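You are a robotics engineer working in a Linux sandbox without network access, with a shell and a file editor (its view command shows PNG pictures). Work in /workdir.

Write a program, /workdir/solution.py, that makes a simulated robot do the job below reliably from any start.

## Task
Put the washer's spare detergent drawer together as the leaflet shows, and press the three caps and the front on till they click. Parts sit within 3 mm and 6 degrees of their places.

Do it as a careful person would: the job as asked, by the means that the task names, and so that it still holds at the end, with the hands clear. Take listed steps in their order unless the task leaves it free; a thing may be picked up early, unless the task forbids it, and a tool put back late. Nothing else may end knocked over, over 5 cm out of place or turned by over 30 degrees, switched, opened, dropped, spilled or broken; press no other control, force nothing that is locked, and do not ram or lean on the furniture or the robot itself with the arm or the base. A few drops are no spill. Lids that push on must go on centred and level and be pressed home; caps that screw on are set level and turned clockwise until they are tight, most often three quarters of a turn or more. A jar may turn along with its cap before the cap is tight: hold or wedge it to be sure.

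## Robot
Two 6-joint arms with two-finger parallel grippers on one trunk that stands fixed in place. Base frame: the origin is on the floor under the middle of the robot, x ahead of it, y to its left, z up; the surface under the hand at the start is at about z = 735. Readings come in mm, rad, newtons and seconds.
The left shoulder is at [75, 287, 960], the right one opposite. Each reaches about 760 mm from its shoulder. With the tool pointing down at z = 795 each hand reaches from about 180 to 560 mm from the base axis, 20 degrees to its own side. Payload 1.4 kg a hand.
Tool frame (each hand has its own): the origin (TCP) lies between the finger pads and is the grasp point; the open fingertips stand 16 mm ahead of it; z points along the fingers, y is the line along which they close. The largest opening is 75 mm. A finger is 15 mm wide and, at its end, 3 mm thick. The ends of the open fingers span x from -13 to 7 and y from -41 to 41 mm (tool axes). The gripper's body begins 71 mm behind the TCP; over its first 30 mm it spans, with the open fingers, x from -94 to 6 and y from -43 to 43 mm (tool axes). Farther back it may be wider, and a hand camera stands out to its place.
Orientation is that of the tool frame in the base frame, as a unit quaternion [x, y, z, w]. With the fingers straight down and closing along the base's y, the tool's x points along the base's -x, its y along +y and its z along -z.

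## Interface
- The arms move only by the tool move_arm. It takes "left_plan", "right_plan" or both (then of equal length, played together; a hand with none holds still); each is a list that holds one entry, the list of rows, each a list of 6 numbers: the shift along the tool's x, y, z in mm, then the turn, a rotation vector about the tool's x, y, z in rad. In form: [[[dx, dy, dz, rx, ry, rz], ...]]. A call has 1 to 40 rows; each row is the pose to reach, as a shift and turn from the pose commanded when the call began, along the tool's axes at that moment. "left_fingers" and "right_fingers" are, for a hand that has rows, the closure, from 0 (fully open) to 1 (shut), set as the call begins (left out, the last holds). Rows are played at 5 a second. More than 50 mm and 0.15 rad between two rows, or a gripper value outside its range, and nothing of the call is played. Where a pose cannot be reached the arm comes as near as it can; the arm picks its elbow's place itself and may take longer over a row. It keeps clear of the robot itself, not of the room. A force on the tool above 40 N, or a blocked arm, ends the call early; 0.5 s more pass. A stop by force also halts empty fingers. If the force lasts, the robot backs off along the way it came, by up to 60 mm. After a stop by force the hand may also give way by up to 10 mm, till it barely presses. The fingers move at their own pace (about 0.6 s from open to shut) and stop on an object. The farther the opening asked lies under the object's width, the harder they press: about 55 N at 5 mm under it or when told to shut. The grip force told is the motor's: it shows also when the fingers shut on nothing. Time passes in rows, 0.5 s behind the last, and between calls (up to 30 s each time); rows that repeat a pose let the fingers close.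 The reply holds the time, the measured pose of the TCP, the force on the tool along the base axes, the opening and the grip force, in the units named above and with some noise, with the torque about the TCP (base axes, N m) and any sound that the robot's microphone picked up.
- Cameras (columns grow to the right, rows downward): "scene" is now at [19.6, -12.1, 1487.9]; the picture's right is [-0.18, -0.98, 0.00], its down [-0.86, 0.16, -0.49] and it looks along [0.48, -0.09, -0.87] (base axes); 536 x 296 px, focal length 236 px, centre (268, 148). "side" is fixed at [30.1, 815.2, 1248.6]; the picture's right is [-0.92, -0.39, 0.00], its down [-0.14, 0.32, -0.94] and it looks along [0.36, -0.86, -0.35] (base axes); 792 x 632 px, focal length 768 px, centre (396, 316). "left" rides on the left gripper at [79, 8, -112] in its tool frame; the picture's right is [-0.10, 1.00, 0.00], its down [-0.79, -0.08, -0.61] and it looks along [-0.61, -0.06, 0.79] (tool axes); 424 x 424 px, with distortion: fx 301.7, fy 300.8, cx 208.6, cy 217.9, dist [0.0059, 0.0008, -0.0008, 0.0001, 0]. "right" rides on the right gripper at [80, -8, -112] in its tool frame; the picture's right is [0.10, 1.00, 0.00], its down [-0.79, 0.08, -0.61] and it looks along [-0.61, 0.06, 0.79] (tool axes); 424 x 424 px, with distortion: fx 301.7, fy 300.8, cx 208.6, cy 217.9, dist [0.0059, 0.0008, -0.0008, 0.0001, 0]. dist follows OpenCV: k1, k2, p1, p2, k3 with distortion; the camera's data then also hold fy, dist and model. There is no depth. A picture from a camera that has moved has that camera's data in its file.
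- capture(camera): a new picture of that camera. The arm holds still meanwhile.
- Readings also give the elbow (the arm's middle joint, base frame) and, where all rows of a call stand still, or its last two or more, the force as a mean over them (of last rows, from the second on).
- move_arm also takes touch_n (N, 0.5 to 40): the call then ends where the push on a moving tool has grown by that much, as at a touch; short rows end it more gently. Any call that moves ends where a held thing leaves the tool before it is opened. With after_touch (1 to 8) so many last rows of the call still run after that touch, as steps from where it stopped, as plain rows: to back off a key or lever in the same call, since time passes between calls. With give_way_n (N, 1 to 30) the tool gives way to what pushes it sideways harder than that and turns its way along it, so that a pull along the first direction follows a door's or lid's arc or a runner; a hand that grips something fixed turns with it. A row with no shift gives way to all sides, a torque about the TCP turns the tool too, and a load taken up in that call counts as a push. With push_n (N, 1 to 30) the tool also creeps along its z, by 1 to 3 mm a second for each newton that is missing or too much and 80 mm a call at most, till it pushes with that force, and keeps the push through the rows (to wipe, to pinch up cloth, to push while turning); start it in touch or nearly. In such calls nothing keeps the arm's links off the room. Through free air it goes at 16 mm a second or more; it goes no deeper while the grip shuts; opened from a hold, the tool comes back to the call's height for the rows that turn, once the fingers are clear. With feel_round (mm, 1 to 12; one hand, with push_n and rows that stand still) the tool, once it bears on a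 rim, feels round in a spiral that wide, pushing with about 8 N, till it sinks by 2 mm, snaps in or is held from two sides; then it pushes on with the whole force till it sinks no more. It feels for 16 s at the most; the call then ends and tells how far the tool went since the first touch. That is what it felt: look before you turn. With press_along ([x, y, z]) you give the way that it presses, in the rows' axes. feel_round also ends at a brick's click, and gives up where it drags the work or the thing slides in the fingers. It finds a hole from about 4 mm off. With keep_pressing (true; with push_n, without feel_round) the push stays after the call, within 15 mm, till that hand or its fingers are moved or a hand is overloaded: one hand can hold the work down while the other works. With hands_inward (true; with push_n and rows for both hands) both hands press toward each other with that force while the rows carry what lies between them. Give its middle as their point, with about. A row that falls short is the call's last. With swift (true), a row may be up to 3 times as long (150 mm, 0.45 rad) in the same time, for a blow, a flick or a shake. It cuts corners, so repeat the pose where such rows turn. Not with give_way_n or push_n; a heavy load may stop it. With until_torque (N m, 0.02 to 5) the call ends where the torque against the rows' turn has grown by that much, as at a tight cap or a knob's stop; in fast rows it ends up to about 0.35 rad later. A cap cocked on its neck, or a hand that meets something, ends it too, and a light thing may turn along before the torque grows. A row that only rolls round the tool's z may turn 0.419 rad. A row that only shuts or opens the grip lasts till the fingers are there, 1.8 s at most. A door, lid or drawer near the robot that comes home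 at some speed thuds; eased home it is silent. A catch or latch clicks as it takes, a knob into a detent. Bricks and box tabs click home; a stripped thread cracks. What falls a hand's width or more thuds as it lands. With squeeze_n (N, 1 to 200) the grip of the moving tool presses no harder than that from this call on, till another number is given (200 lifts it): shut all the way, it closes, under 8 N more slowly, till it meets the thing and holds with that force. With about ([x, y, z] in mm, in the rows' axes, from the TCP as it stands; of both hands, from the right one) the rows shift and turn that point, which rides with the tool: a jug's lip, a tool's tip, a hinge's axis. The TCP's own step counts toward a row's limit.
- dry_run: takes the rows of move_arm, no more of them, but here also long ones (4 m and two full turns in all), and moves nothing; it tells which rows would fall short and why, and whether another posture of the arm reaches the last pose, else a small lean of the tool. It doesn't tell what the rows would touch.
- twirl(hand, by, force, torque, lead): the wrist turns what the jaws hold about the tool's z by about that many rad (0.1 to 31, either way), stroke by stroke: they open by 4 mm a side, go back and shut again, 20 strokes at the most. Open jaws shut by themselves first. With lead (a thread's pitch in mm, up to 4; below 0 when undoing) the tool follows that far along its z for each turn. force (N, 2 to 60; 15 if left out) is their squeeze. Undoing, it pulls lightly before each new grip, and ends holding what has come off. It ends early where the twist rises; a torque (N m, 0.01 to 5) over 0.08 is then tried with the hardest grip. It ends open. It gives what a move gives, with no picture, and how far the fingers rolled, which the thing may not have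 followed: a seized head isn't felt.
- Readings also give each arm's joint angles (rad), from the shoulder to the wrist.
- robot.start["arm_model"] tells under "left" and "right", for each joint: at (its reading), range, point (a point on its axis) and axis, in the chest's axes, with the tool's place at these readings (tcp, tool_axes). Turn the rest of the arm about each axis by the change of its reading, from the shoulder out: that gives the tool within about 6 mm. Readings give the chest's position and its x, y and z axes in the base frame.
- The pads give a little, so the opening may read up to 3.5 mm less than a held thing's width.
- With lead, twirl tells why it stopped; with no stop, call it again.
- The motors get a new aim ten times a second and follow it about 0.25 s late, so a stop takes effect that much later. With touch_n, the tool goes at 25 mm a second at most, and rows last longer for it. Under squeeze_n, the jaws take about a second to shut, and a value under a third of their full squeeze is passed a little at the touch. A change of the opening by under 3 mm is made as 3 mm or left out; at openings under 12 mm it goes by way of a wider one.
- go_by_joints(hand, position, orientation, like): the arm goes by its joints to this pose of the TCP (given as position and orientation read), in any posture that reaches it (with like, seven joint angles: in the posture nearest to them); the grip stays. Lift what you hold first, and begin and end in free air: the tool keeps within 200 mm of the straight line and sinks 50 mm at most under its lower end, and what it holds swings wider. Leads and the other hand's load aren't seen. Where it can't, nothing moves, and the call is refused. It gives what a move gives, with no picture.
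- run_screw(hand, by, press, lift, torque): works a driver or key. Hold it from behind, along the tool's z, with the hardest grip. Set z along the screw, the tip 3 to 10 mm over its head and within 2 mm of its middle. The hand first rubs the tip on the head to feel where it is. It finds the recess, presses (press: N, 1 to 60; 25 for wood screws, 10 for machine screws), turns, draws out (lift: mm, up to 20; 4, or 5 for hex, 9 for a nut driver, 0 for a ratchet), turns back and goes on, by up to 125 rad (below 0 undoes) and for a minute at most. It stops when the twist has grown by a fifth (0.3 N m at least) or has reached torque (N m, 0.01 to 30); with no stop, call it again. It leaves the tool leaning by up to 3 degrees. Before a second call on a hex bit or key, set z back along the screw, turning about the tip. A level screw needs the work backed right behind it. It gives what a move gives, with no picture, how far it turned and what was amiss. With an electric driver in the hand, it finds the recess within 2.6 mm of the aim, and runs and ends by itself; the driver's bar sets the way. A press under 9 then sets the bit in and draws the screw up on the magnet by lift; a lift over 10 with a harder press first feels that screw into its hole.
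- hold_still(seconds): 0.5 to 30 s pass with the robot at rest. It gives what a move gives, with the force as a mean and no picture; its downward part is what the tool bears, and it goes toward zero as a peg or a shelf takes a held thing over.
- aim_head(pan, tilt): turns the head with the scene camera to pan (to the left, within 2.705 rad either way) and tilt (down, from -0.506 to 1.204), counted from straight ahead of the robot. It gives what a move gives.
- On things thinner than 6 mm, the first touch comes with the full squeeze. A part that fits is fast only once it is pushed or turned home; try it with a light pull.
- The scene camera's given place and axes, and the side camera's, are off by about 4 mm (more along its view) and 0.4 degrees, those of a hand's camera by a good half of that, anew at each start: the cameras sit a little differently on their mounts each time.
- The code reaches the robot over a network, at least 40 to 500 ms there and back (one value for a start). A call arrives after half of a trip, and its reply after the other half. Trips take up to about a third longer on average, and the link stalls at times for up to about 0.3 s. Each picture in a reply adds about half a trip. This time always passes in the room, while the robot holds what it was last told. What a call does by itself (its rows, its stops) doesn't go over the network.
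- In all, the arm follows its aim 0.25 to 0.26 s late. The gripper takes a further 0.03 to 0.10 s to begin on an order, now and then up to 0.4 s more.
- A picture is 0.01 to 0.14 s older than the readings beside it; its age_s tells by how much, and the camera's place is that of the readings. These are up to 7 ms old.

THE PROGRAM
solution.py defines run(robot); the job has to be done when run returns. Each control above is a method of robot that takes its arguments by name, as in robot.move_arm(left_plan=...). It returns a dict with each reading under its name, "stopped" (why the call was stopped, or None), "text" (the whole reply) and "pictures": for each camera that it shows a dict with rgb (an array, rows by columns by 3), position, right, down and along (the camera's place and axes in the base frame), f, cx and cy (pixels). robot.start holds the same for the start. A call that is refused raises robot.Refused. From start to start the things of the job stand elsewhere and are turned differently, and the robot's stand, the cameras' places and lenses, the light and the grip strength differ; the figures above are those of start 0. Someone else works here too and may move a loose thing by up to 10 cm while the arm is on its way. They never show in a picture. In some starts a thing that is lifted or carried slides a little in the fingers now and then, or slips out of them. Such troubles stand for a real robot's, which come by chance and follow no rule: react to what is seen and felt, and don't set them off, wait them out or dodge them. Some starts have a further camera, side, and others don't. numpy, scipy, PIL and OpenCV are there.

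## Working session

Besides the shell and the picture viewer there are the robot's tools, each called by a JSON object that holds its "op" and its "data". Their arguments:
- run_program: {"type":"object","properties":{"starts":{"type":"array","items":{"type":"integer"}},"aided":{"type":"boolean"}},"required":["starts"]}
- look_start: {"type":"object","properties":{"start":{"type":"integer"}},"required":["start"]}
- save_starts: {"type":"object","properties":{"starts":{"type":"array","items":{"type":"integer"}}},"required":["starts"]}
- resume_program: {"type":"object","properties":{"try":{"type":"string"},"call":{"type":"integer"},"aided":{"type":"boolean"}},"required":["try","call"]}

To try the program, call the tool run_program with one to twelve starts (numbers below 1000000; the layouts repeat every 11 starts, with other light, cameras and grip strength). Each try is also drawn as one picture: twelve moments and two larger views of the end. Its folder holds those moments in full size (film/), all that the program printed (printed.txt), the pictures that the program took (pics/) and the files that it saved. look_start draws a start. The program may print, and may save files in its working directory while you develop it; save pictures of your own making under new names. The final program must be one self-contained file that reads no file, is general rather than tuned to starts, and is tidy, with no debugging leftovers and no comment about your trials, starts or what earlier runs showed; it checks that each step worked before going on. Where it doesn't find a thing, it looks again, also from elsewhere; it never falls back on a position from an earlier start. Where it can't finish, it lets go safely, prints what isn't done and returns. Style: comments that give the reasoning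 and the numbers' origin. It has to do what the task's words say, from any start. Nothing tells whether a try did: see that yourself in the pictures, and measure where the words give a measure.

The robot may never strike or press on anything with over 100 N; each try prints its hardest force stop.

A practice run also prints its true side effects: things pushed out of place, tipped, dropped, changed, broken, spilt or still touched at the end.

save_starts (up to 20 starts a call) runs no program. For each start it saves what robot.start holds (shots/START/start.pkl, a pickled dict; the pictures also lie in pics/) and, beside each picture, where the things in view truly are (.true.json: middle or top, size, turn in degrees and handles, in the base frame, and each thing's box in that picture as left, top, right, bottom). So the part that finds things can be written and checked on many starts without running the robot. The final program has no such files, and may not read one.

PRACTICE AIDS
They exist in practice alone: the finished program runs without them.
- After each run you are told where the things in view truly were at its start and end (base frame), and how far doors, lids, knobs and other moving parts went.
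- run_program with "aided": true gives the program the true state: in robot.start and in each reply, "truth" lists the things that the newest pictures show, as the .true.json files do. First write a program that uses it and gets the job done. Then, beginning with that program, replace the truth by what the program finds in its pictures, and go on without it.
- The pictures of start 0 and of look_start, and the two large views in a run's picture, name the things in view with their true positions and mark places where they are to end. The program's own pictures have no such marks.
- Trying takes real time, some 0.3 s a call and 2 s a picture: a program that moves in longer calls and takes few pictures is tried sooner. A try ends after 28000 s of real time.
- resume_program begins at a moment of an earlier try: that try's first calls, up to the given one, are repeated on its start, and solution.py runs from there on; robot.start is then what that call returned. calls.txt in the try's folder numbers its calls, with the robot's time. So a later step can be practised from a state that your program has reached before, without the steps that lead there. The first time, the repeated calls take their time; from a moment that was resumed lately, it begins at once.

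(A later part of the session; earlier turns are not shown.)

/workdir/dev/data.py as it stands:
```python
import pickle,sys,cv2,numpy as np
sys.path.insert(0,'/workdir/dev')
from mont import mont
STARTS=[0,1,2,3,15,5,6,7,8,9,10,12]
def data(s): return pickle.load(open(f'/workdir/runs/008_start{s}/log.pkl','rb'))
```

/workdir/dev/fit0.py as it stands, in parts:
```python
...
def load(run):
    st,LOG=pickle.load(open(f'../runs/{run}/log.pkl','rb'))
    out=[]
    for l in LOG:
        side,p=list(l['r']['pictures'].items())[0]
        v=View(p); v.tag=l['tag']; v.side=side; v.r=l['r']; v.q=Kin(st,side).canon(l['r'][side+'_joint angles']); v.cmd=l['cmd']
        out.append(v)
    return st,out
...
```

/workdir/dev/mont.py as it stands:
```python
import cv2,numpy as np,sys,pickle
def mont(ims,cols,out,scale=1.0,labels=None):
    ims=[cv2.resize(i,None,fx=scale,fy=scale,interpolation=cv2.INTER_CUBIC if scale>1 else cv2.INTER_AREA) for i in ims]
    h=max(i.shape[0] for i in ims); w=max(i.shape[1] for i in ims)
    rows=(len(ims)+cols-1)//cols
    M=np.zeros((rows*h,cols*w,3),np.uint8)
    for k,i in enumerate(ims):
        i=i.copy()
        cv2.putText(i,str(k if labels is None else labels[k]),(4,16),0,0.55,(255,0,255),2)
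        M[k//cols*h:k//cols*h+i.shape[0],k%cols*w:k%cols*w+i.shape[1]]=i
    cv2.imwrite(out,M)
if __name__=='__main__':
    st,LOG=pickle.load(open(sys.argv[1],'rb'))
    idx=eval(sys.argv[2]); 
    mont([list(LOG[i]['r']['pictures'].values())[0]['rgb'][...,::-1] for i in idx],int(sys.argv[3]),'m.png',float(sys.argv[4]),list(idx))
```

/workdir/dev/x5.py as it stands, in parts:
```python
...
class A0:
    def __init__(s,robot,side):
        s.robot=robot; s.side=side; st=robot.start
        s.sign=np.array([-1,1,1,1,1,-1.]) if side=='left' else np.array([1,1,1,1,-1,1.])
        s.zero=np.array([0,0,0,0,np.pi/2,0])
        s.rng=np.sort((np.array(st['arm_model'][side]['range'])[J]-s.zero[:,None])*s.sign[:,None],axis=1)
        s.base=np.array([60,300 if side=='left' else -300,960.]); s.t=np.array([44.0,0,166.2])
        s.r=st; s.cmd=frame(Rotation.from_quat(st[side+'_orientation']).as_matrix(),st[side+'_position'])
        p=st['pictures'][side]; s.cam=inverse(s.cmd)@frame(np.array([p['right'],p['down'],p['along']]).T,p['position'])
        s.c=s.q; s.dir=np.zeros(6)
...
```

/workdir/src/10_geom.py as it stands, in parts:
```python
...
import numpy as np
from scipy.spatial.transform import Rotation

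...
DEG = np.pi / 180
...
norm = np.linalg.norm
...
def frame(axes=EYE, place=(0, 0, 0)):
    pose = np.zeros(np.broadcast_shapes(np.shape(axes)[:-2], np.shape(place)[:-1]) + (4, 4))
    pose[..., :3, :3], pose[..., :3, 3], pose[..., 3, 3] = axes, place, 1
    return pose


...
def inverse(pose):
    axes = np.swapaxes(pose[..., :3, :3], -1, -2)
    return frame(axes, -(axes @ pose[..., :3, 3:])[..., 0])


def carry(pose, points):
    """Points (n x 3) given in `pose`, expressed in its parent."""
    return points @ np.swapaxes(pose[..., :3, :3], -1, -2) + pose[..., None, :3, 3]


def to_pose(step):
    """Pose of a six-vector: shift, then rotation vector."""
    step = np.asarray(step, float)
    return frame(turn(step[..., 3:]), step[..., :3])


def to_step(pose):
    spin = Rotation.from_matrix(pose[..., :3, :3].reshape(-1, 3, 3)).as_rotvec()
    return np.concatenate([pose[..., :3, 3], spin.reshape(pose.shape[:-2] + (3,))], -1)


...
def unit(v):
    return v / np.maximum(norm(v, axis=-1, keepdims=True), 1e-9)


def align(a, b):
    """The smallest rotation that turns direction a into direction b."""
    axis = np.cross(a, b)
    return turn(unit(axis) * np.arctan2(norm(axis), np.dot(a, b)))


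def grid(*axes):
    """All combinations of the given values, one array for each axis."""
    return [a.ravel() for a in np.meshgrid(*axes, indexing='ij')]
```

View /workdir/m.png

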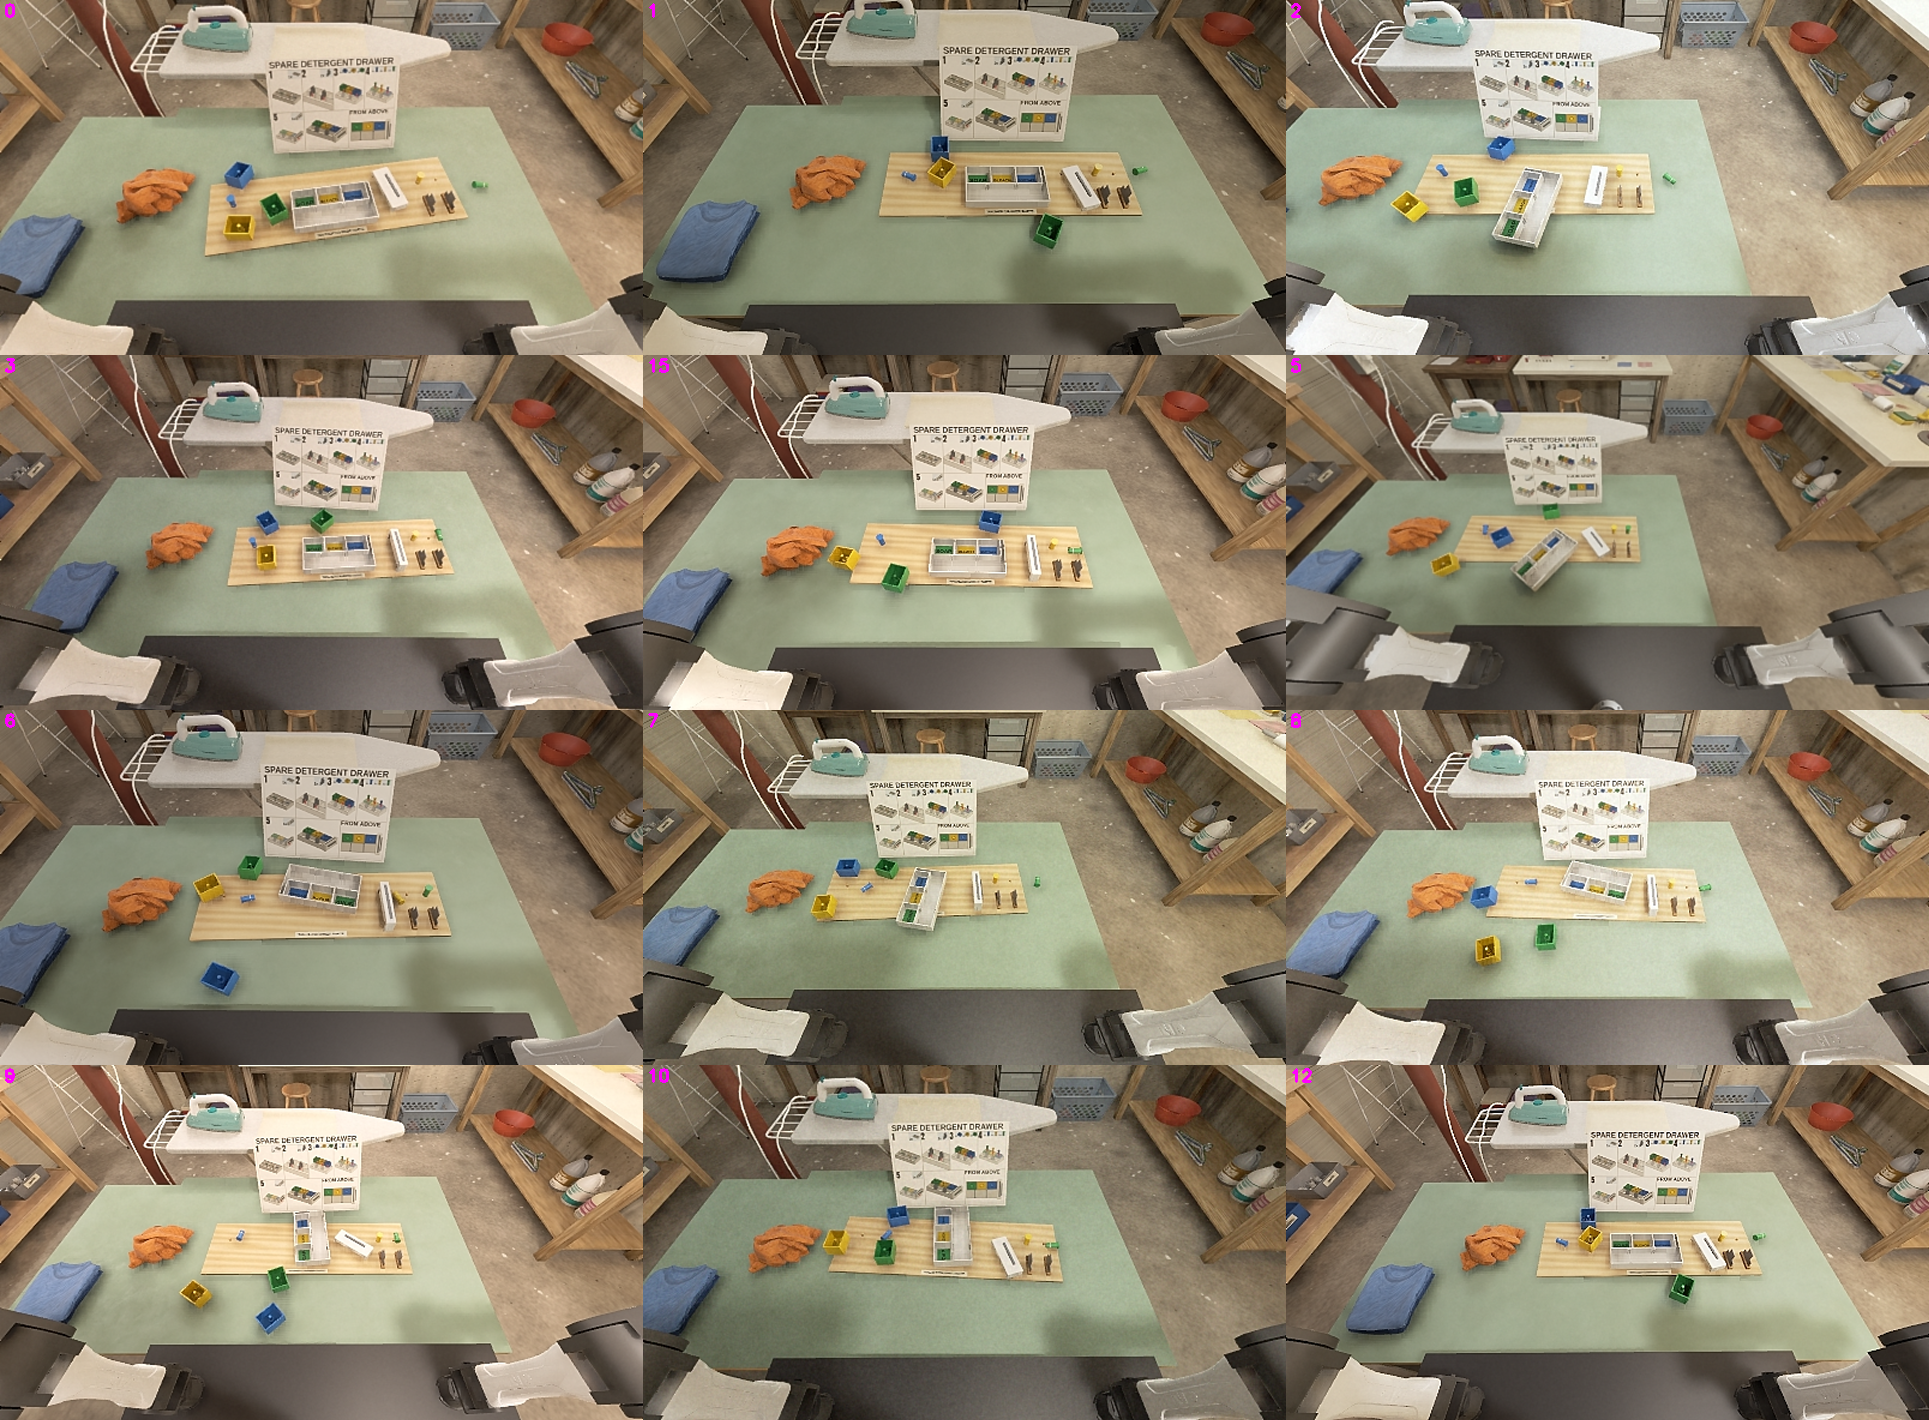

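View /workdir/y.png

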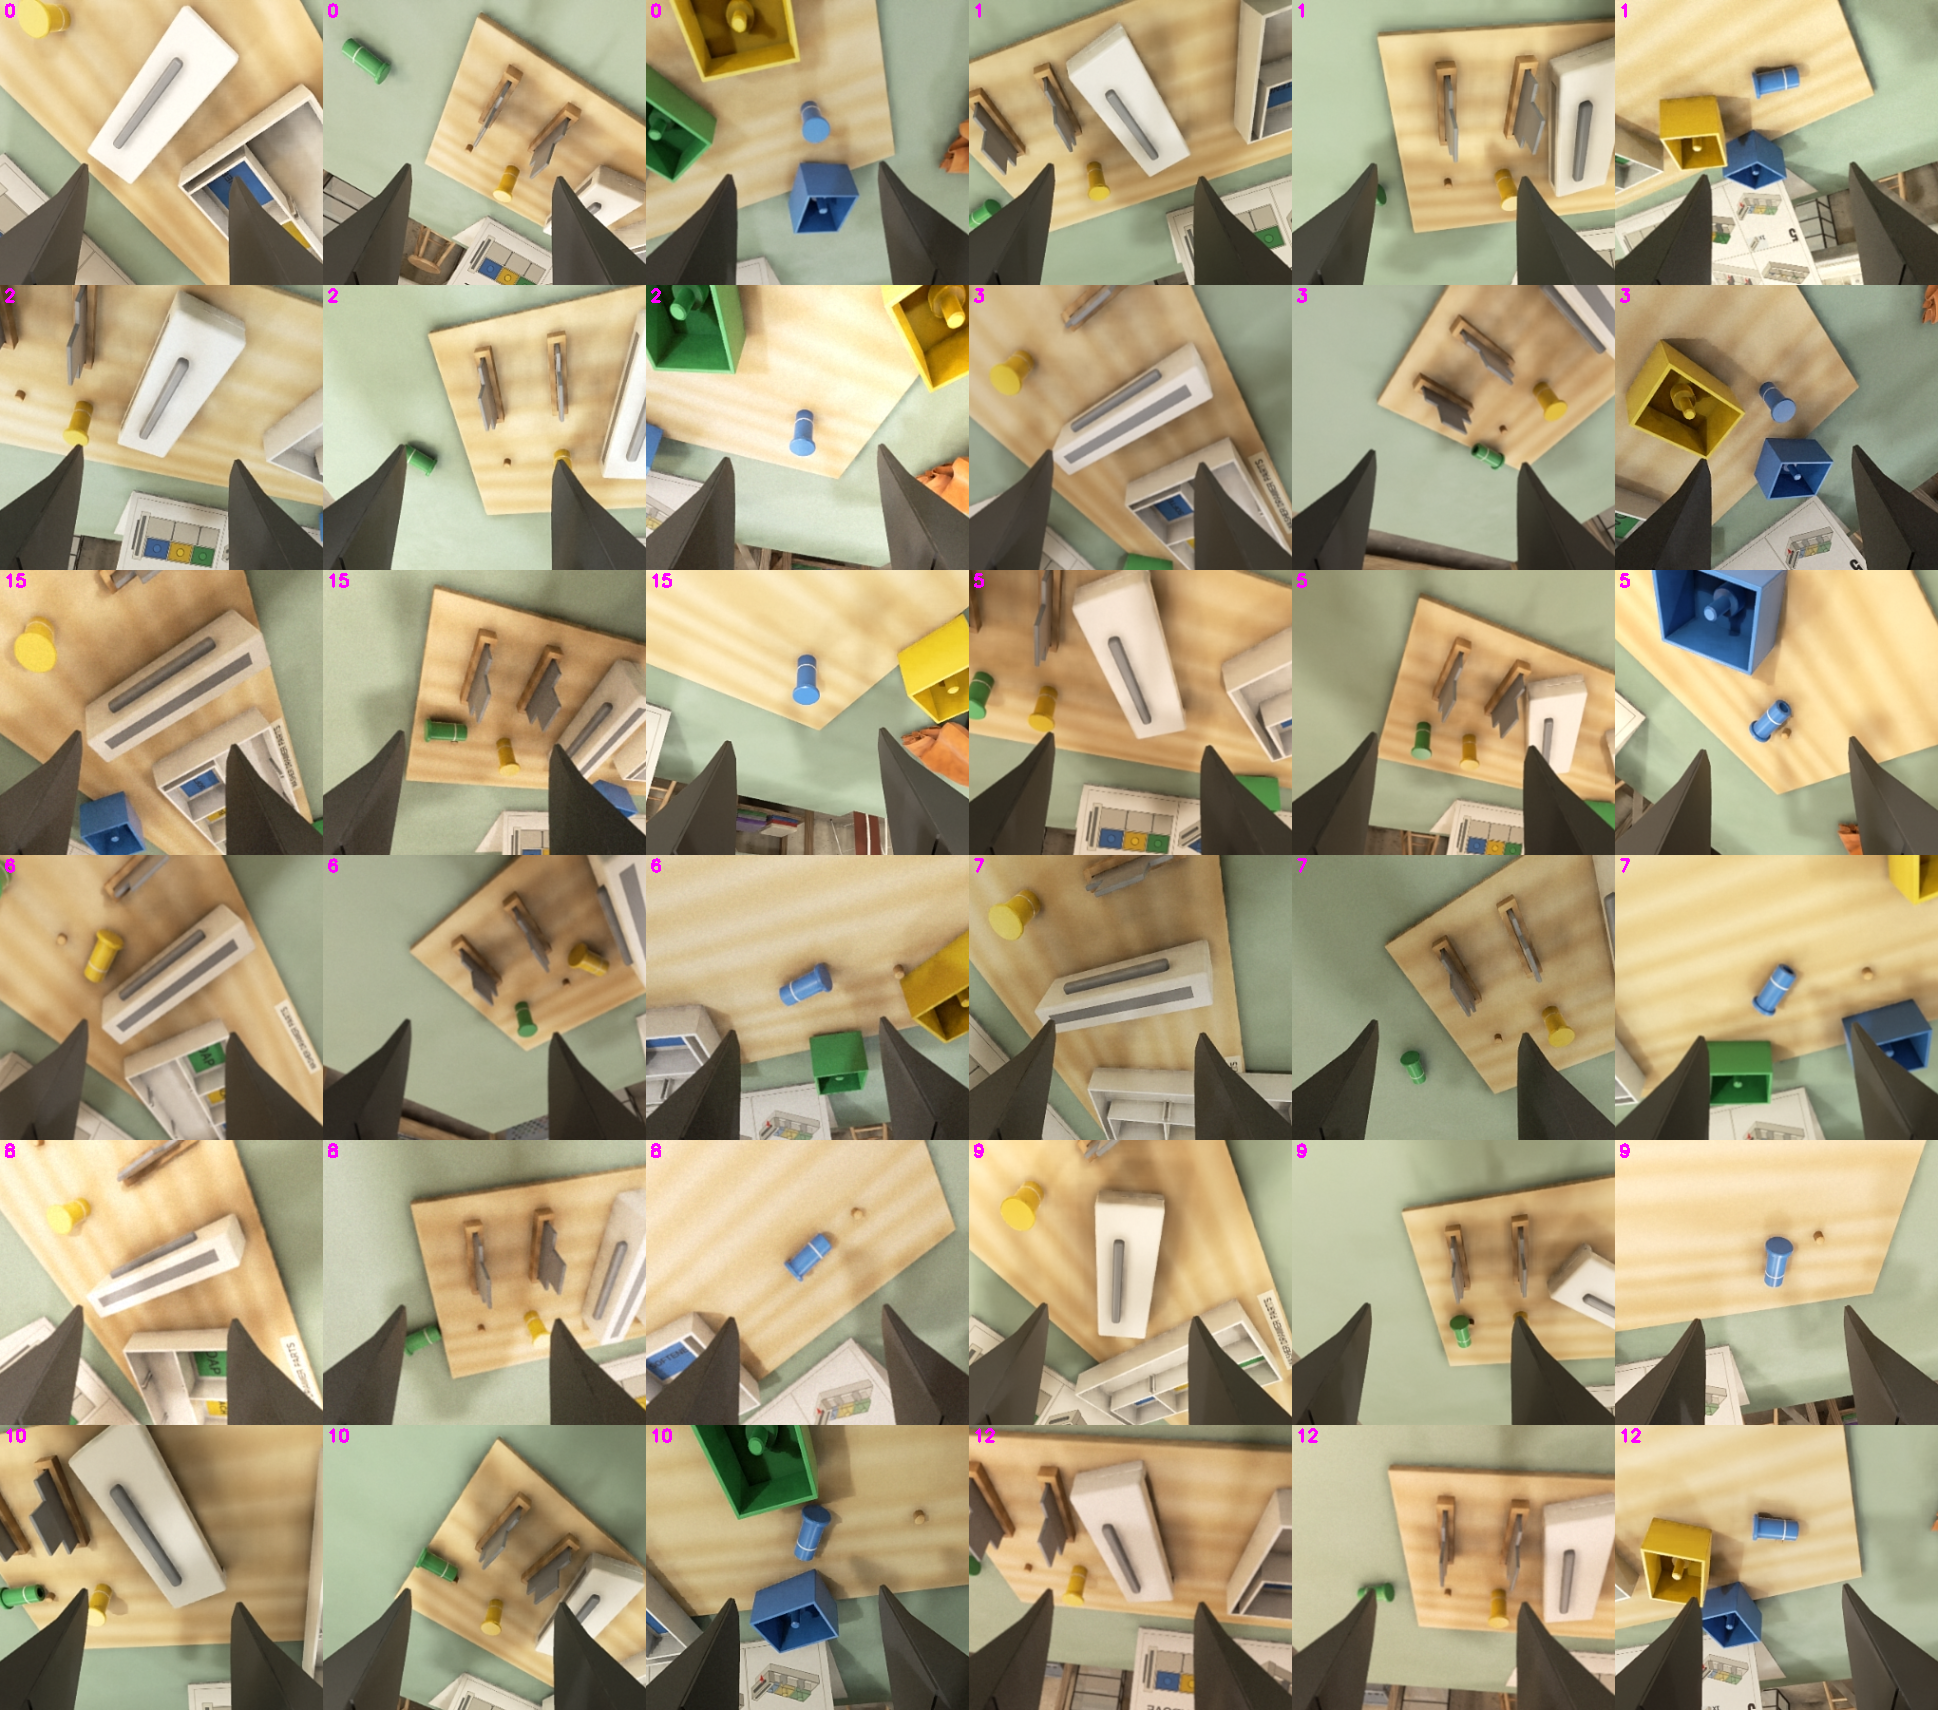

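```bash
cd /workdir/src; sed -i 's/^from scipy.spatial.transform import Rotation/from scipy.spatial import ConvexHull\nfrom scipy.spatial.transform import Rotation/' 10_geom.py
cat > 20_shape.py <<'E'


# ------------------------------------------------------------------ shapes

COLOURS = TABLE, WOOD, WHITE, GREY, GREEN, YELLOW, BLUE = range(7)


def box(x0, x1, y0, y1, z0, z1):
    return np.transpose(grid((x0, x1), (y0, y1), (z0, z1))).astype(float)


def drum(radius, z0, z1):
    """An upright cylinder as a prism of 24 sides, true to 0.4 % of its radius."""
    angle, z = grid(np.arange(24) * 15 * DEG, (z0, z1))
    return np.c_[1.004 * radius * np.c_[np.cos(angle), np.sin(angle)], z]


class Shape:
    """A union of convex solids, given as (corners, colour), with points on its edges."""

    def __init__(self, solids, spacing=3.):
        planes, marks = [], []
        for corners, _ in solids:
            hull = ConvexHull(corners)
            planes.append(np.unique(hull.equations.round(6), axis=0))
            for face, k in itertools.product(range(len(hull.simplices)), range(3)):
                other = hull.neighbors[face, k]
                n1, n2 = hull.equations[[face, other], :3]
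                a, b = corners[np.delete(hull.simplices[face], k)]
                if other > face and n1 @ n2 < 0.9999 and norm(b - a) > 1:
                    count = max(1, round(norm(b - a) / spacing))
                    marks += [(a + (i + 0.5) / count * (b - a), (b - a) / count, n1, n2)
                              for i in range(count)]
        self.colours = np.array([colour for _, colour in solids])
        self.planes = np.vstack(planes).astype(np.float32)
        self.first = np.cumsum([0] + [len(p) for p in planes[:-1]])
        corners = np.vstack([c for c, _ in solids])
        self.corners = corners[ConvexHull(corners).vertices]
        self.middle = (corners.max(0) + corners.min(0)) / 2
        self.half = np.ptp(corners, axis=0) / 2
        # An edge shows only where both of its faces lie open to the air.
        point, step, n1, n2 = np.swapaxes(marks, 0, 1)
        cosine = (n1 * n2).sum(1, keepdims=True)
        bare = ~(self.holds(point + 0.1 * (n1 + unit(cosine * n1 - n2)))
                 | self.holds(point + 0.1 * (n2 + unit(cosine * n2 - n1))))
        self.point, self.step, self.n1, self.n2 = point[bare], step[bare], n1[bare], n2[bare]
        self.sharp = cosine[bare, 0] < 0.75

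    def holds(self, points):
        depth = points @ self.planes[:, :3].T + self.planes[:, 3]
        return (np.maximum.reduceat(depth, self.first, axis=1) < 0).any(1)

    def hit(self, eye, rays):
        """Where each ray (of length 1) first enters a solid, and that solid's colour."""
        slope = rays.astype(np.float32) @ self.planes[:, :3].T + np.float32(1e-12)
        way = -(self.planes @ np.append(eye, 1).astype(np.float32)) / slope
        enter = np.maximum.reduceat(np.where(slope < 0, way, -np.inf), self.first, axis=1)
        leave = np.minimum.reduceat(np.where(slope > 0, way, np.inf), self.first, axis=1)
        enter[(leave < enter + 0.2) | (leave < 0)] = np.inf
        return enter.min(1), self.colours[enter.argmin(1)]

    def outline(self, eye):
        """Numbers of the edge points in sight; a round side shows only at its rim."""
        rays = self.point - eye
        a, b = (rays * self.n1).sum(1) < 0, (rays * self.n2).sum(1) < 0
        seen = np.nonzero(np.where(self.sharp, a | b, a != b))[0]
        return seen[self.hit(eye, unit(rays[seen]))[0] > norm(rays[seen], axis=1) - 1]
E
cat > 30_view.py <<'E'


# ---------------------------------------------------------------- pictures

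def camera_pose(picture):
    axes = np.transpose([picture['right'], picture['down'], picture['along']])
    return frame(Rotation.from_matrix(axes).as_matrix(), picture['position'])


class View:
    """One picture with its lens. `free` marks the pixels that the robot doesn't cover."""

    def __init__(self, picture, camera=None):
        self.camera = camera
        self.focal = np.array([picture['f'], picture.get('fy', picture['f'])])
        self.centre = np.array([picture['cx'], picture['cy']]) - 0.5
        self.lens = picture.get('dist', np.zeros(5))
        self.image = cv2.GaussianBlur(picture['rgb'].astype(np.float32), (0, 0), 0.5)
        self.size = np.array(self.image.shape[1::-1])
        self.free = np.ones(self.image.shape[:2], np.uint8)

    def project(self, points):
        """Pixels of points in the camera's frame (OpenCV's lens model)."""
        k1, k2, p1, p2 = self.lens[:4]
        flat = np.clip(points[..., :2] / np.maximum(points[..., 2:], 1), -3, 3)
        r2 = (flat * flat).sum(-1, keepdims=True)
        flat = flat * (1 + k1 * r2 + k2 * r2 * r2 + 2 * flat @ [[p2], [p1]]) + r2 * [p2, p1]
        return flat * self.focal + self.centre

    def ray(self, pixels):
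        rays = np.insert((pixels - self.centre) / self.focal, 2, 1, axis=-1)
        rays[..., :2] += (pixels - self.project(rays)) / self.focal
        return unit(rays)

    def shows(self, pixels):
        inside = ((pixels > 3) & (pixels < self.size - 4)).all(-1)
        u, v = np.moveaxis(np.clip(pixels, 0, self.size - 1).round().astype(int), -1, 0)
        return inside & (self.free[v, u] > 0)

    def edges(self, shape, pose, others=()):
        """Points, steps along them, pixels and picture normals of the edges in sight.

        `pose` is in the camera's frame; `others` are (shape, pose) that may hide it.
        """
        seen = shape.outline(inverse(pose)[:3, 3])
        points = carry(pose, shape.point[seen])
        pixels = self.project(points)
        along = self.project(points + unit(shape.step[seen]) @ pose[:3, :3].T) - pixels
        # An edge that points at the camera has no direction in the picture.
        keep = self.shows(pixels) & (norm(along, axis=1) * points[:, 2] > 0.3 * self.focal[0])
        for other, where in others:
            way = other.hit(inverse(where)[:3, 3], unit(points) @ where[:3, :3])[0]
            keep &= way > norm(points, axis=1) - 3
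        normals = unit(along[keep])[:, ::-1] * (-1, 1)
        return shape.point[seen[keep]], norm(shape.step[seen[keep]], axis=1), pixels[keep], normals

    def match(self, pixels, normals, reach):
        """The nearest strong edge across each point: its offset in pixels and a weight."""
        steps = np.arange(-reach - 1.5, reach + 1.6, 0.5)
        lines = pixels[:, None] + steps[:, None] * normals[:, None]
        profile = 0
        for aside in (-1, 0, 1):
            where = (lines + aside * normals[:, None, ::-1] * (1, -1)).astype(np.float32)
            profile += cv2.remap(self.image, where, None, cv2.INTER_CUBIC,
                                 borderMode=cv2.BORDER_REPLICATE) / 3
        slope = norm(profile[:, 2:] - profile[:, :-2], axis=2)
        before, here, after = slope[:, :-2], slope[:, 1:-1], slope[:, 2:]
        # Grain gives slopes of up to 4 levels a pixel; 20 is a plain edge.
        strength = np.where((here > before) & (here >= after) & (here > 4), np.minimum(here / 20, 1), 0)
        offset = steps[2:-2] + 0.25 * (before - after) / np.minimum(before - 2 * here + after, -1e-6)
        best = (strength * np.exp(-0.5 * (steps[2:-2] / (0.6 * reach)) ** 2)).argmax(1)
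        rows = np.arange(len(best))
        return np.where(strength[rows, best] > 0, offset[rows, best], 0), strength[rows, best]

    def fit(self, shape, pose, guess, spread, others=(), reaches=(4, 3, 2, 2)):
        """Pulls a shape's edges onto the picture's, held by `guess` with covariance `spread`.

        Gives the pose, the share of edges that match and the edges' information matrix.
        """
        hold = np.linalg.inv(spread)
        for reach in reaches:
            points, lengths, pixels, normals = self.edges(shape, pose, others)
            if len(points) < 6:
                return guess, 0., np.zeros((6, 6))
            offset, strength = self.match(pixels, normals, reach)
            target = pixels + offset[:, None] * normals
            for _ in range(3):
                seen = carry(pose, points)
                miss = ((self.project(seen) - target) * normals).sum(1)
                pull = np.c_[normals, -(normals * seen[:, :2]).sum(1) / seen[:, 2]]
                pull = pull * self.focal[0] / seen[:, 2:] @ pose[:3, :3]
                slope = np.c_[pull, np.cross(points, pull)]
                # Neighbours err alike: 6 pixels of edge count as one reading good to 0.6.
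                weight = (strength * np.minimum(lengths * self.focal[0] / seen[:, 2] / 6, 1)
                          / 0.6 ** 2 / (1 + (miss / (0.3 * reach)) ** 2))
                information = slope.T @ (slope * weight[:, None])
                pose = pose @ to_pose(-np.linalg.solve(
                    information + hold, slope.T @ (weight * miss) + hold @ to_step(inverse(guess) @ pose)))
        share = (strength * np.exp(-0.5 * (miss / 0.7) ** 2)) @ lengths / lengths.sum()
        return pose, share, information
E
cd ../dev; cat > lib.py <<'E'
import glob,sys,pickle,time
def _load(*names):
    for n in names:
        for f in sorted(glob.glob(f'/workdir/src/{n}*.py')): exec(compile(open(f).read(),f,'exec'),globals())
_load('10','20','30')
from data import *
np.set_printoptions(suppress=True,linewidth=200,precision=2)
exec(open('/workdir/dev/x5.py').read().split('HULL=')[0])
class FakeRobot: pass
def arms0(st,cams):
    r=FakeRobot(); r.start=dict(st); r.start['pictures']={k:dict(right=[1,0,0],down=[0,1,0],along=[0,0,1],position=[0,0,0]) for k in cams}
    A={k:A0(r,k) for k in cams}
    for k in A: A[k].cam=cams[k]
    return A
def darkmask(v,rgb):
    g=cv2.GaussianBlur(rgb,(0,0),1).astype(int)
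    m=np.zeros(v.free.shape,np.uint8); m[310:]=1
    return m
def draw(v,shape,C,sc=2,im=None,others=()):
    if im is None: im=cv2.resize(v.image.clip(0,255).astype(np.uint8)[...,::-1],None,fx=sc,fy=sc,interpolation=cv2.INTER_CUBIC)
    P,l,px,n=v.edges(shape,C,others)
    if len(P)==0: return im
    o,w=v.match(px,n,2)
    for p,ww,oo in zip(px,w,o):
        cv2.circle(im,tuple(np.round(((p+0.5)*sc-0.5)*16).astype(int)),14,(0,0,255) if ww>0 and abs(oo)<0.8 else (255,0,255) if ww>0 else (255,255,0),-1,cv2.LINE_AA,4)
    return im
def bundle(obs,make,p,free,iters=4,reach=2.5,verbose=True):
    """obs: list of dict(v,C,guess,spread,[arg]); make(p,arg)->solids"""
    p=dict(p)
    for it in range(iters):
        cache={}; nf=len(free); H=np.eye(nf)*0.3; g=np.zeros(nf); sh=[]
        for o in obs:
            arg=o.get('arg')
            if arg not in cache:
                sol=make(p,arg); S=Shape(sol,2.5)
                # which solid / edge each point lies on
                dP=np.zeros((nf,len(S.point),3)); done=np.zeros(len(S.point),bool)
                per=[make({**p,k:p[k]+0.01},arg) for k in free]
                for si,(c,_) in enumerate(sol):
                    for a in range(len(c)):
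                        for b in range(a+1,len(c)):
                            e=c[b]-c[a]; L=norm(e)
                            if L<1: continue
                            f=(S.point-c[a])@e/L**2
                            on=(f>0)&(f<1)&(norm(c[a]+f[:,None]*e-S.point,axis=1)<1e-4)&(np.abs(unit(S.step)@e/L)>0.9999)&~done
                            if on.any():
                                done|=on
                                for k in range(nf):
                                    d=(per[k][si][0]-c)/0.01; dP[k,on]=d[a]+f[on,None]*(d[b]-d[a])
                cache[arg]=(S,dP,{tuple(x):i for i,x in enumerate(S.point)})
            S,dP,ix=cache[arg]; v=o['v']
            o['C'],s,I=v.fit(S,o['C'],o['guess'],o['spread'],o.get('others',()),reaches=(reach,2)); o['s']=s; sh.append(s); C=o['C']; o['S']=S
            P,l,px,n=v.edges(S,C,o.get('others',()))
            if len(P)<10 or s<o.get('min',0.3): continue
            off,w=v.match(px,n,reach); seen=carry(C,P)
            pull=np.c_[n,-(n*seen[:,:2]).sum(1)/seen[:,2]]*v.focal[0]/seen[:,2:]@C[:3,:3]
            Jp=np.einsum('kij,ij->ik',dP[:,[ix[tuple(x)] for x in P]],pull); Jc=np.c_[pull,np.cross(P,pull)]
            W=w*np.minimum(l*v.focal[0]/seen[:,2]/6,1)/0.36/(1+(off/(0.35*reach))**2)
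            hold=np.linalg.inv(o['spread'])
            A=Jc.T@(Jc*W[:,None])+hold; B=Jp.T@(Jc*W[:,None]); gc=Jc.T@(W*-off)+hold@to_step(inverse(o['guess'])@C)
            H+=Jp.T@(Jp*W[:,None])-B@np.linalg.solve(A,B.T); g+=Jp.T@(W*-off)-B@np.linalg.solve(A,gc)
        x=-np.linalg.solve(H,g)
        for k,d in zip(free,x): p[k]+=d
    if verbose: print('share %.3f'%np.mean(sh),' '.join('%s=%.2f(%.2f)'%(k,p[k],e) for k,e in zip(free,np.sqrt(np.diag(np.linalg.inv(H))))))
    return p
def slide(v,S,C,R=40,k=3,others=()):
    P,l,uv,n=v.edges(S,C,others)
    if len(P)<5: return [C]
    if not hasattr(v,'G'):
        im=cv2.GaussianBlur(v.image,(0,0),0.7); gx=cv2.Sobel(im,-1,1,0)/8; gy=cv2.Sobel(im,-1,0,1)/8; v.G=[]
        for a in range(12):
            c,s_=np.cos(a*np.pi/12),np.sin(a*np.pi/12)
            v.G.append(cv2.GaussianBlur((np.clip(norm(gx*c+gy*s_,axis=2)-1.5*norm(gy*c-gx*s_,axis=2),0,10)*v.free).astype(np.float32),(0,0),1.2))
    Sc=np.zeros((2*R+1,2*R+1)); b=np.round(np.arctan2(n[:,1],n[:,0])/np.pi*12).astype(int)%12
    for a in np.unique(b):
        G=np.pad(v.G[a],R)
        for (x,y),w in zip(np.round(uv[b==a]).astype(int),l[b==a]): Sc+=w*G[y:y+2*R+1,x:x+2*R+1]
    out=[]; m=uv.mean(0)
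    for i in range(k):
        y,x=np.unravel_index(Sc.argmax(),Sc.shape); Sc[max(0,y-4):y+5,max(0,x-4):x+5]=0
        out.append(frame(align(v.ray(m),v.ray(m+[x-R,y-R])))@C)
    return out
def find(v,S,C,spread,R=40,n=8,others=()):
    rng=np.random.default_rng(0)
    best=max((v.fit(S,c,C,spread,others,reaches=(8,6,4,3,2,2)) for c in slide(v,S,C,R,others=others)),key=lambda r:r[1])
    for i in range(n):
        r=v.fit(S,best[0]@to_pose(rng.normal(size=6)*[2,2,2,.02,.02,.02]),C,spread,others,reaches=(5,4,3,2,2))
        if r[1]>best[1]: best=r
    if hasattr(v,'G'): del v.G
    return best
E
cat > m_finger.py <<'E'
from lib import *
p0=dict(zt=16,a0=4,b0=-7,t0=3,g0=0,z1=-4,a1=5,b1=-25,t1=7,g1=0,z2=-30,a2=6,b2=-55,t2=16,g2=0)
def make(p,w):
    out=[]
    for s in(-1,1):
        sec=[[(x,s*(w/2+y),z) for x in(a,b) for y in(g,t)] for z,a,b,g,t in((p['zt'],p['a0'],p['b0'],p['g0'],p['t0']),(p['z1'],p['a1'],p['b1'],p['g1'],p['t1']),(p['z2'],p['a2'],p['b2'],p['g2'],p['t2']))]
        out+=[(np.array(sec[0]+sec[1],float),GREY),(np.array(sec[1]+sec[2],float),GREY)]
    return out
if __name__=='__main__':
    obs=[]; sp=np.diag([2,2,2,.004,.004,.004])**2
    def add(pic,cam,w):
        v=View(pic); v.free[258:]=0; C=inverse(cam)
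        obs.append(dict(v=v,C=find(v,Shape(make(p0,w)),C,sp,10,0)[0],guess=C,spread=sp,arg=w,min=0.1))
    for s in STARTS:
        st,tr,LOG,cams=data(s)
        for k in cams:
            for l in [l for l in LOG if l['cam']==k and 'cap' in l['tag']][:1]: add(l['pic'],cams[k],75)
    for s in(11,13,14,16,17,18,19,4):
        st=pickle.load(open(f'../shots/{s}/start.pkl','rb'))
        for k in cams: add(st['pictures'][k],cams[k],75)
    st,LOG=pickle.load(open('../runs/005_start4/log.pkl','rb'))
    add(LOG[41]['r']['pictures']['right'],cams['right'],75); n=len(obs)
    p=bundle(obs,make,p0,'a0 b0 t0 a1 b1 t1 a2 b2 t2'.split(),6,4)
    for i,w in((36,0),(38,18.75),(39,37.5),(40,56.25)):
        v=View(LOG[i]['r']['pictures']['right']); v.free[258:]=0; C=obs[n-1]['C']
        obs.append(dict(v=v,C=C,guess=C,spread=sp/400,arg=w,min=0.1))
    for i in range(3):
        p=bundle(obs,make,p,'zt a0 b0 t0 g0 a1 b1 t1 g1 a2 b2 t2 g2'.split(),4,3)
        for o in obs[n:]: o['guess']=obs[n-1]['C']
    E=np.array([to_step(inverse(o['guess'])@o['C']) for o in obs[:n]]); print(E[0::2].mean(0),E[1::2].mean(0),E.std(0))
    mont([draw(o['v'],o['S'],o['C'],3)[450:800,120:1150] for o in obs[:3]+obs[n-1:]],2,'../m.png',0.9)
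E
python3 m_finger.py
```

```text
share 0.590 a0=6.04(0.29) b0=-6.03(0.31) t0=2.90(0.04) a1=6.49(0.29) b1=-22.51(0.31) t1=5.37(0.04) a2=9.33(0.29) b2=-34.16(1.01) t2=11.32(0.04)
share 0.616 zt=16.99(0.24) a0=5.61(0.16) b0=-5.61(0.21) t0=2.88(0.07) g0=-0.11(0.06) a1=4.72(0.12) b1=-27.82(0.29) t1=6.87(0.08) g1=0.92(0.05) a2=8.99(0.10) b2=-32.26(1.42) t2=11.68(0.06) g2=0.24(0.04)
share 0.628 zt=17.70(0.24) a0=5.24(0.16) b0=-5.98(0.21) t0=2.89(0.07) g0=-0.10(0.06) a1=4.04(0.12) b1=-29.91(0.29) t1=7.31(0.08) g1=1.16(0.05) a2=8.60(0.10) b2=-31.01(1.68) t2=12.13(0.06) g2=0.31(0.04)
share 0.638 zt=18.29(0.24) a0=4.91(0.16) b0=-6.29(0.21) t0=2.87(0.07) g0=-0.11(0.06) a1=3.75(0.12) b1=-30.79(0.29) t1=7.40(0.08) g1=1.17(0.05) a2=8.12(0.10) b2=-30.52(1.79) t2=12.61(0.07) g2=0.43(0.04)
[ 0.26  1.59 -3.62  0.    0.    0.  ] [ 1.7  -1.48 -2.77 -0.    0.   -0.  ] [2.01 2.09 2.33 0.   0.   0.  ]
```

View /workdir/m.png

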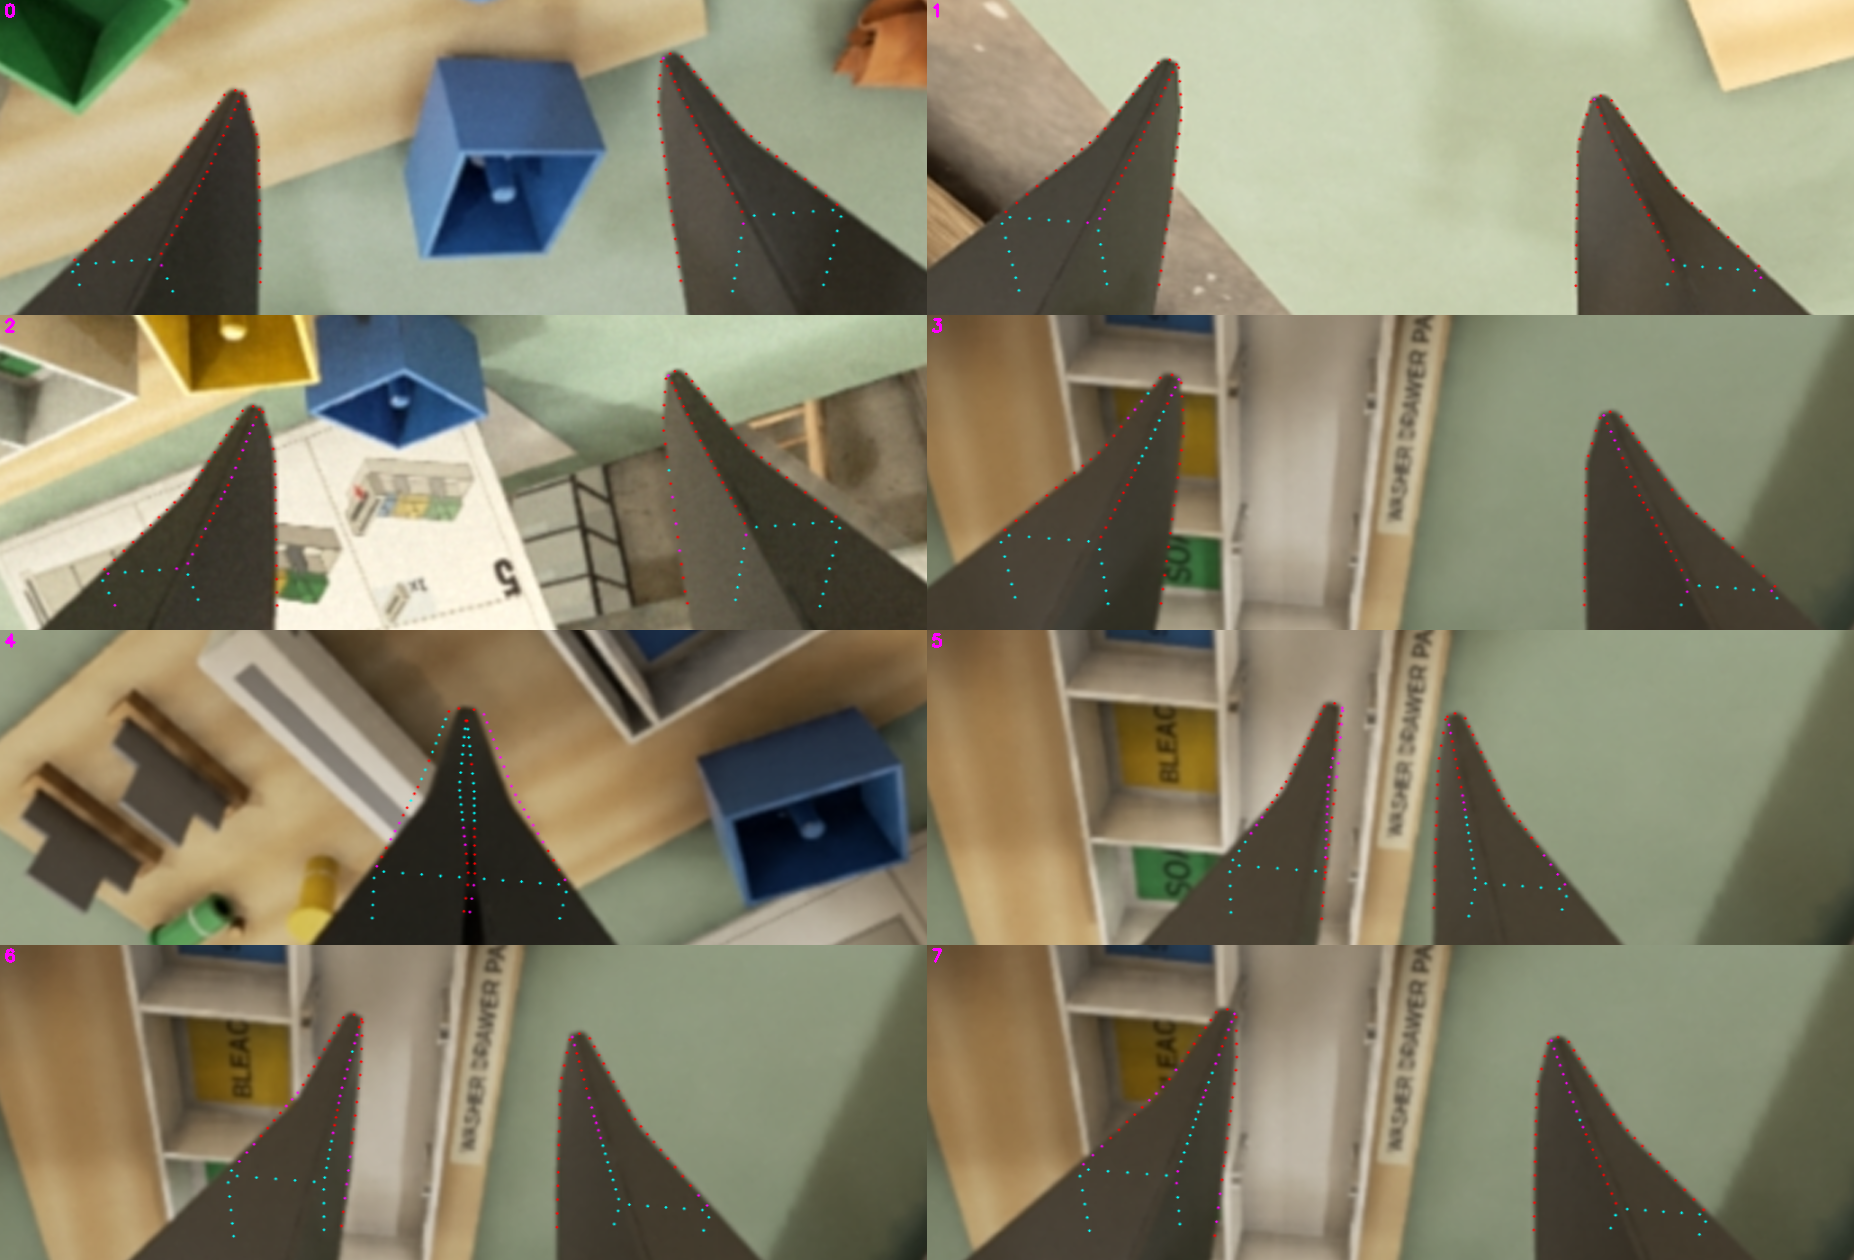

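```bash
cd /workdir/dev; python3 - <<'E'
s=open('../src/20_shape.py').read()
s=s.replace("def __init__(self, solids, spacing=3.):","def __init__(self, solids, spacing=3., creases=True):")
s=s.replace("self.sharp = cosine[bare, 0] < 0.75","self.sharp = (cosine[bare, 0] < 0.75) & creases")
open('../src/20_shape.py','w').write(s)
s=open('lib.py').read()
s=s.replace("S=Shape(sol,2.5)","S=Shape(sol,2.5,o.get('creases',True))")
open('lib.py','w').write(s)
s=open('m_finger.py').read()
s=s.replace("min=0.1","min=0.1,creases=False").replace("Shape(make(p0,w))","Shape(make(p0,w),3,False)")
s=s.replace("a0=4,b0=-7,t0=3,g0=0,z1=-4,a1=5,b1=-25,t1=7,g1=0,z2=-30,a2=6,b2=-55,t2=16","a0=6,b0=-6,t0=2.9,g0=0,z1=-5,a1=6,b1=-24,t1=5.4,g1=0,z2=-34,a2=7,b2=-52,t2=13")
s=s.replace("'zt a0 b0 t0 g0 a1 b1 t1 g1 a2 b2 t2 g2'","'a0 b0 t0 z1 a1 b1 t1 a2 b2 t2'")
s=s.replace("obs[:3]+obs[n-1:]],2,'../m.png',0.9","obs[:1]+obs[n:n+3]],2,'../m.png',0.7")
open('m_finger.py','w').write(s)
E
python3 m_finger.py
```

```text
share 0.878 a0=5.95(0.29) b0=-5.65(0.31) t0=2.78(0.05) a1=2.74(0.31) b1=-22.91(0.31) t1=8.97(0.10) a2=6.38(0.31) b2=-30.21(1.02) t2=16.61(0.12)
share 0.887 a0=5.67(0.08) b0=-6.07(0.14) t0=2.71(0.04) z1=-10.50(0.22) a1=5.57(0.17) b1=-27.09(0.19) t1=7.49(0.10) a2=5.64(0.13) b2=-20.12(1.70) t2=17.19(0.11)
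share 0.891 a0=5.47(0.08) b0=-6.24(0.14) t0=2.69(0.04) z1=-11.40(0.25) a1=5.85(0.19) b1=-28.18(0.23) t1=7.26(0.10) a2=4.88(0.12) b2=-19.22(1.83) t2=17.84(0.10)
share 0.890 a0=5.28(0.09) b0=-6.42(0.14) t0=2.72(0.04) z1=-10.62(0.23) a1=5.14(0.18) b1=-27.65(0.21) t1=7.58(0.10) a2=4.15(0.13) b2=-18.80(1.80) t2=18.48(0.12)
[-0.08  1.56 -1.21 -0.   -0.   -0.  ] [ 1.37 -1.45 -0.39  0.   -0.    0.  ] [2.01 2.07 2.32 0.   0.   0.  ]
```

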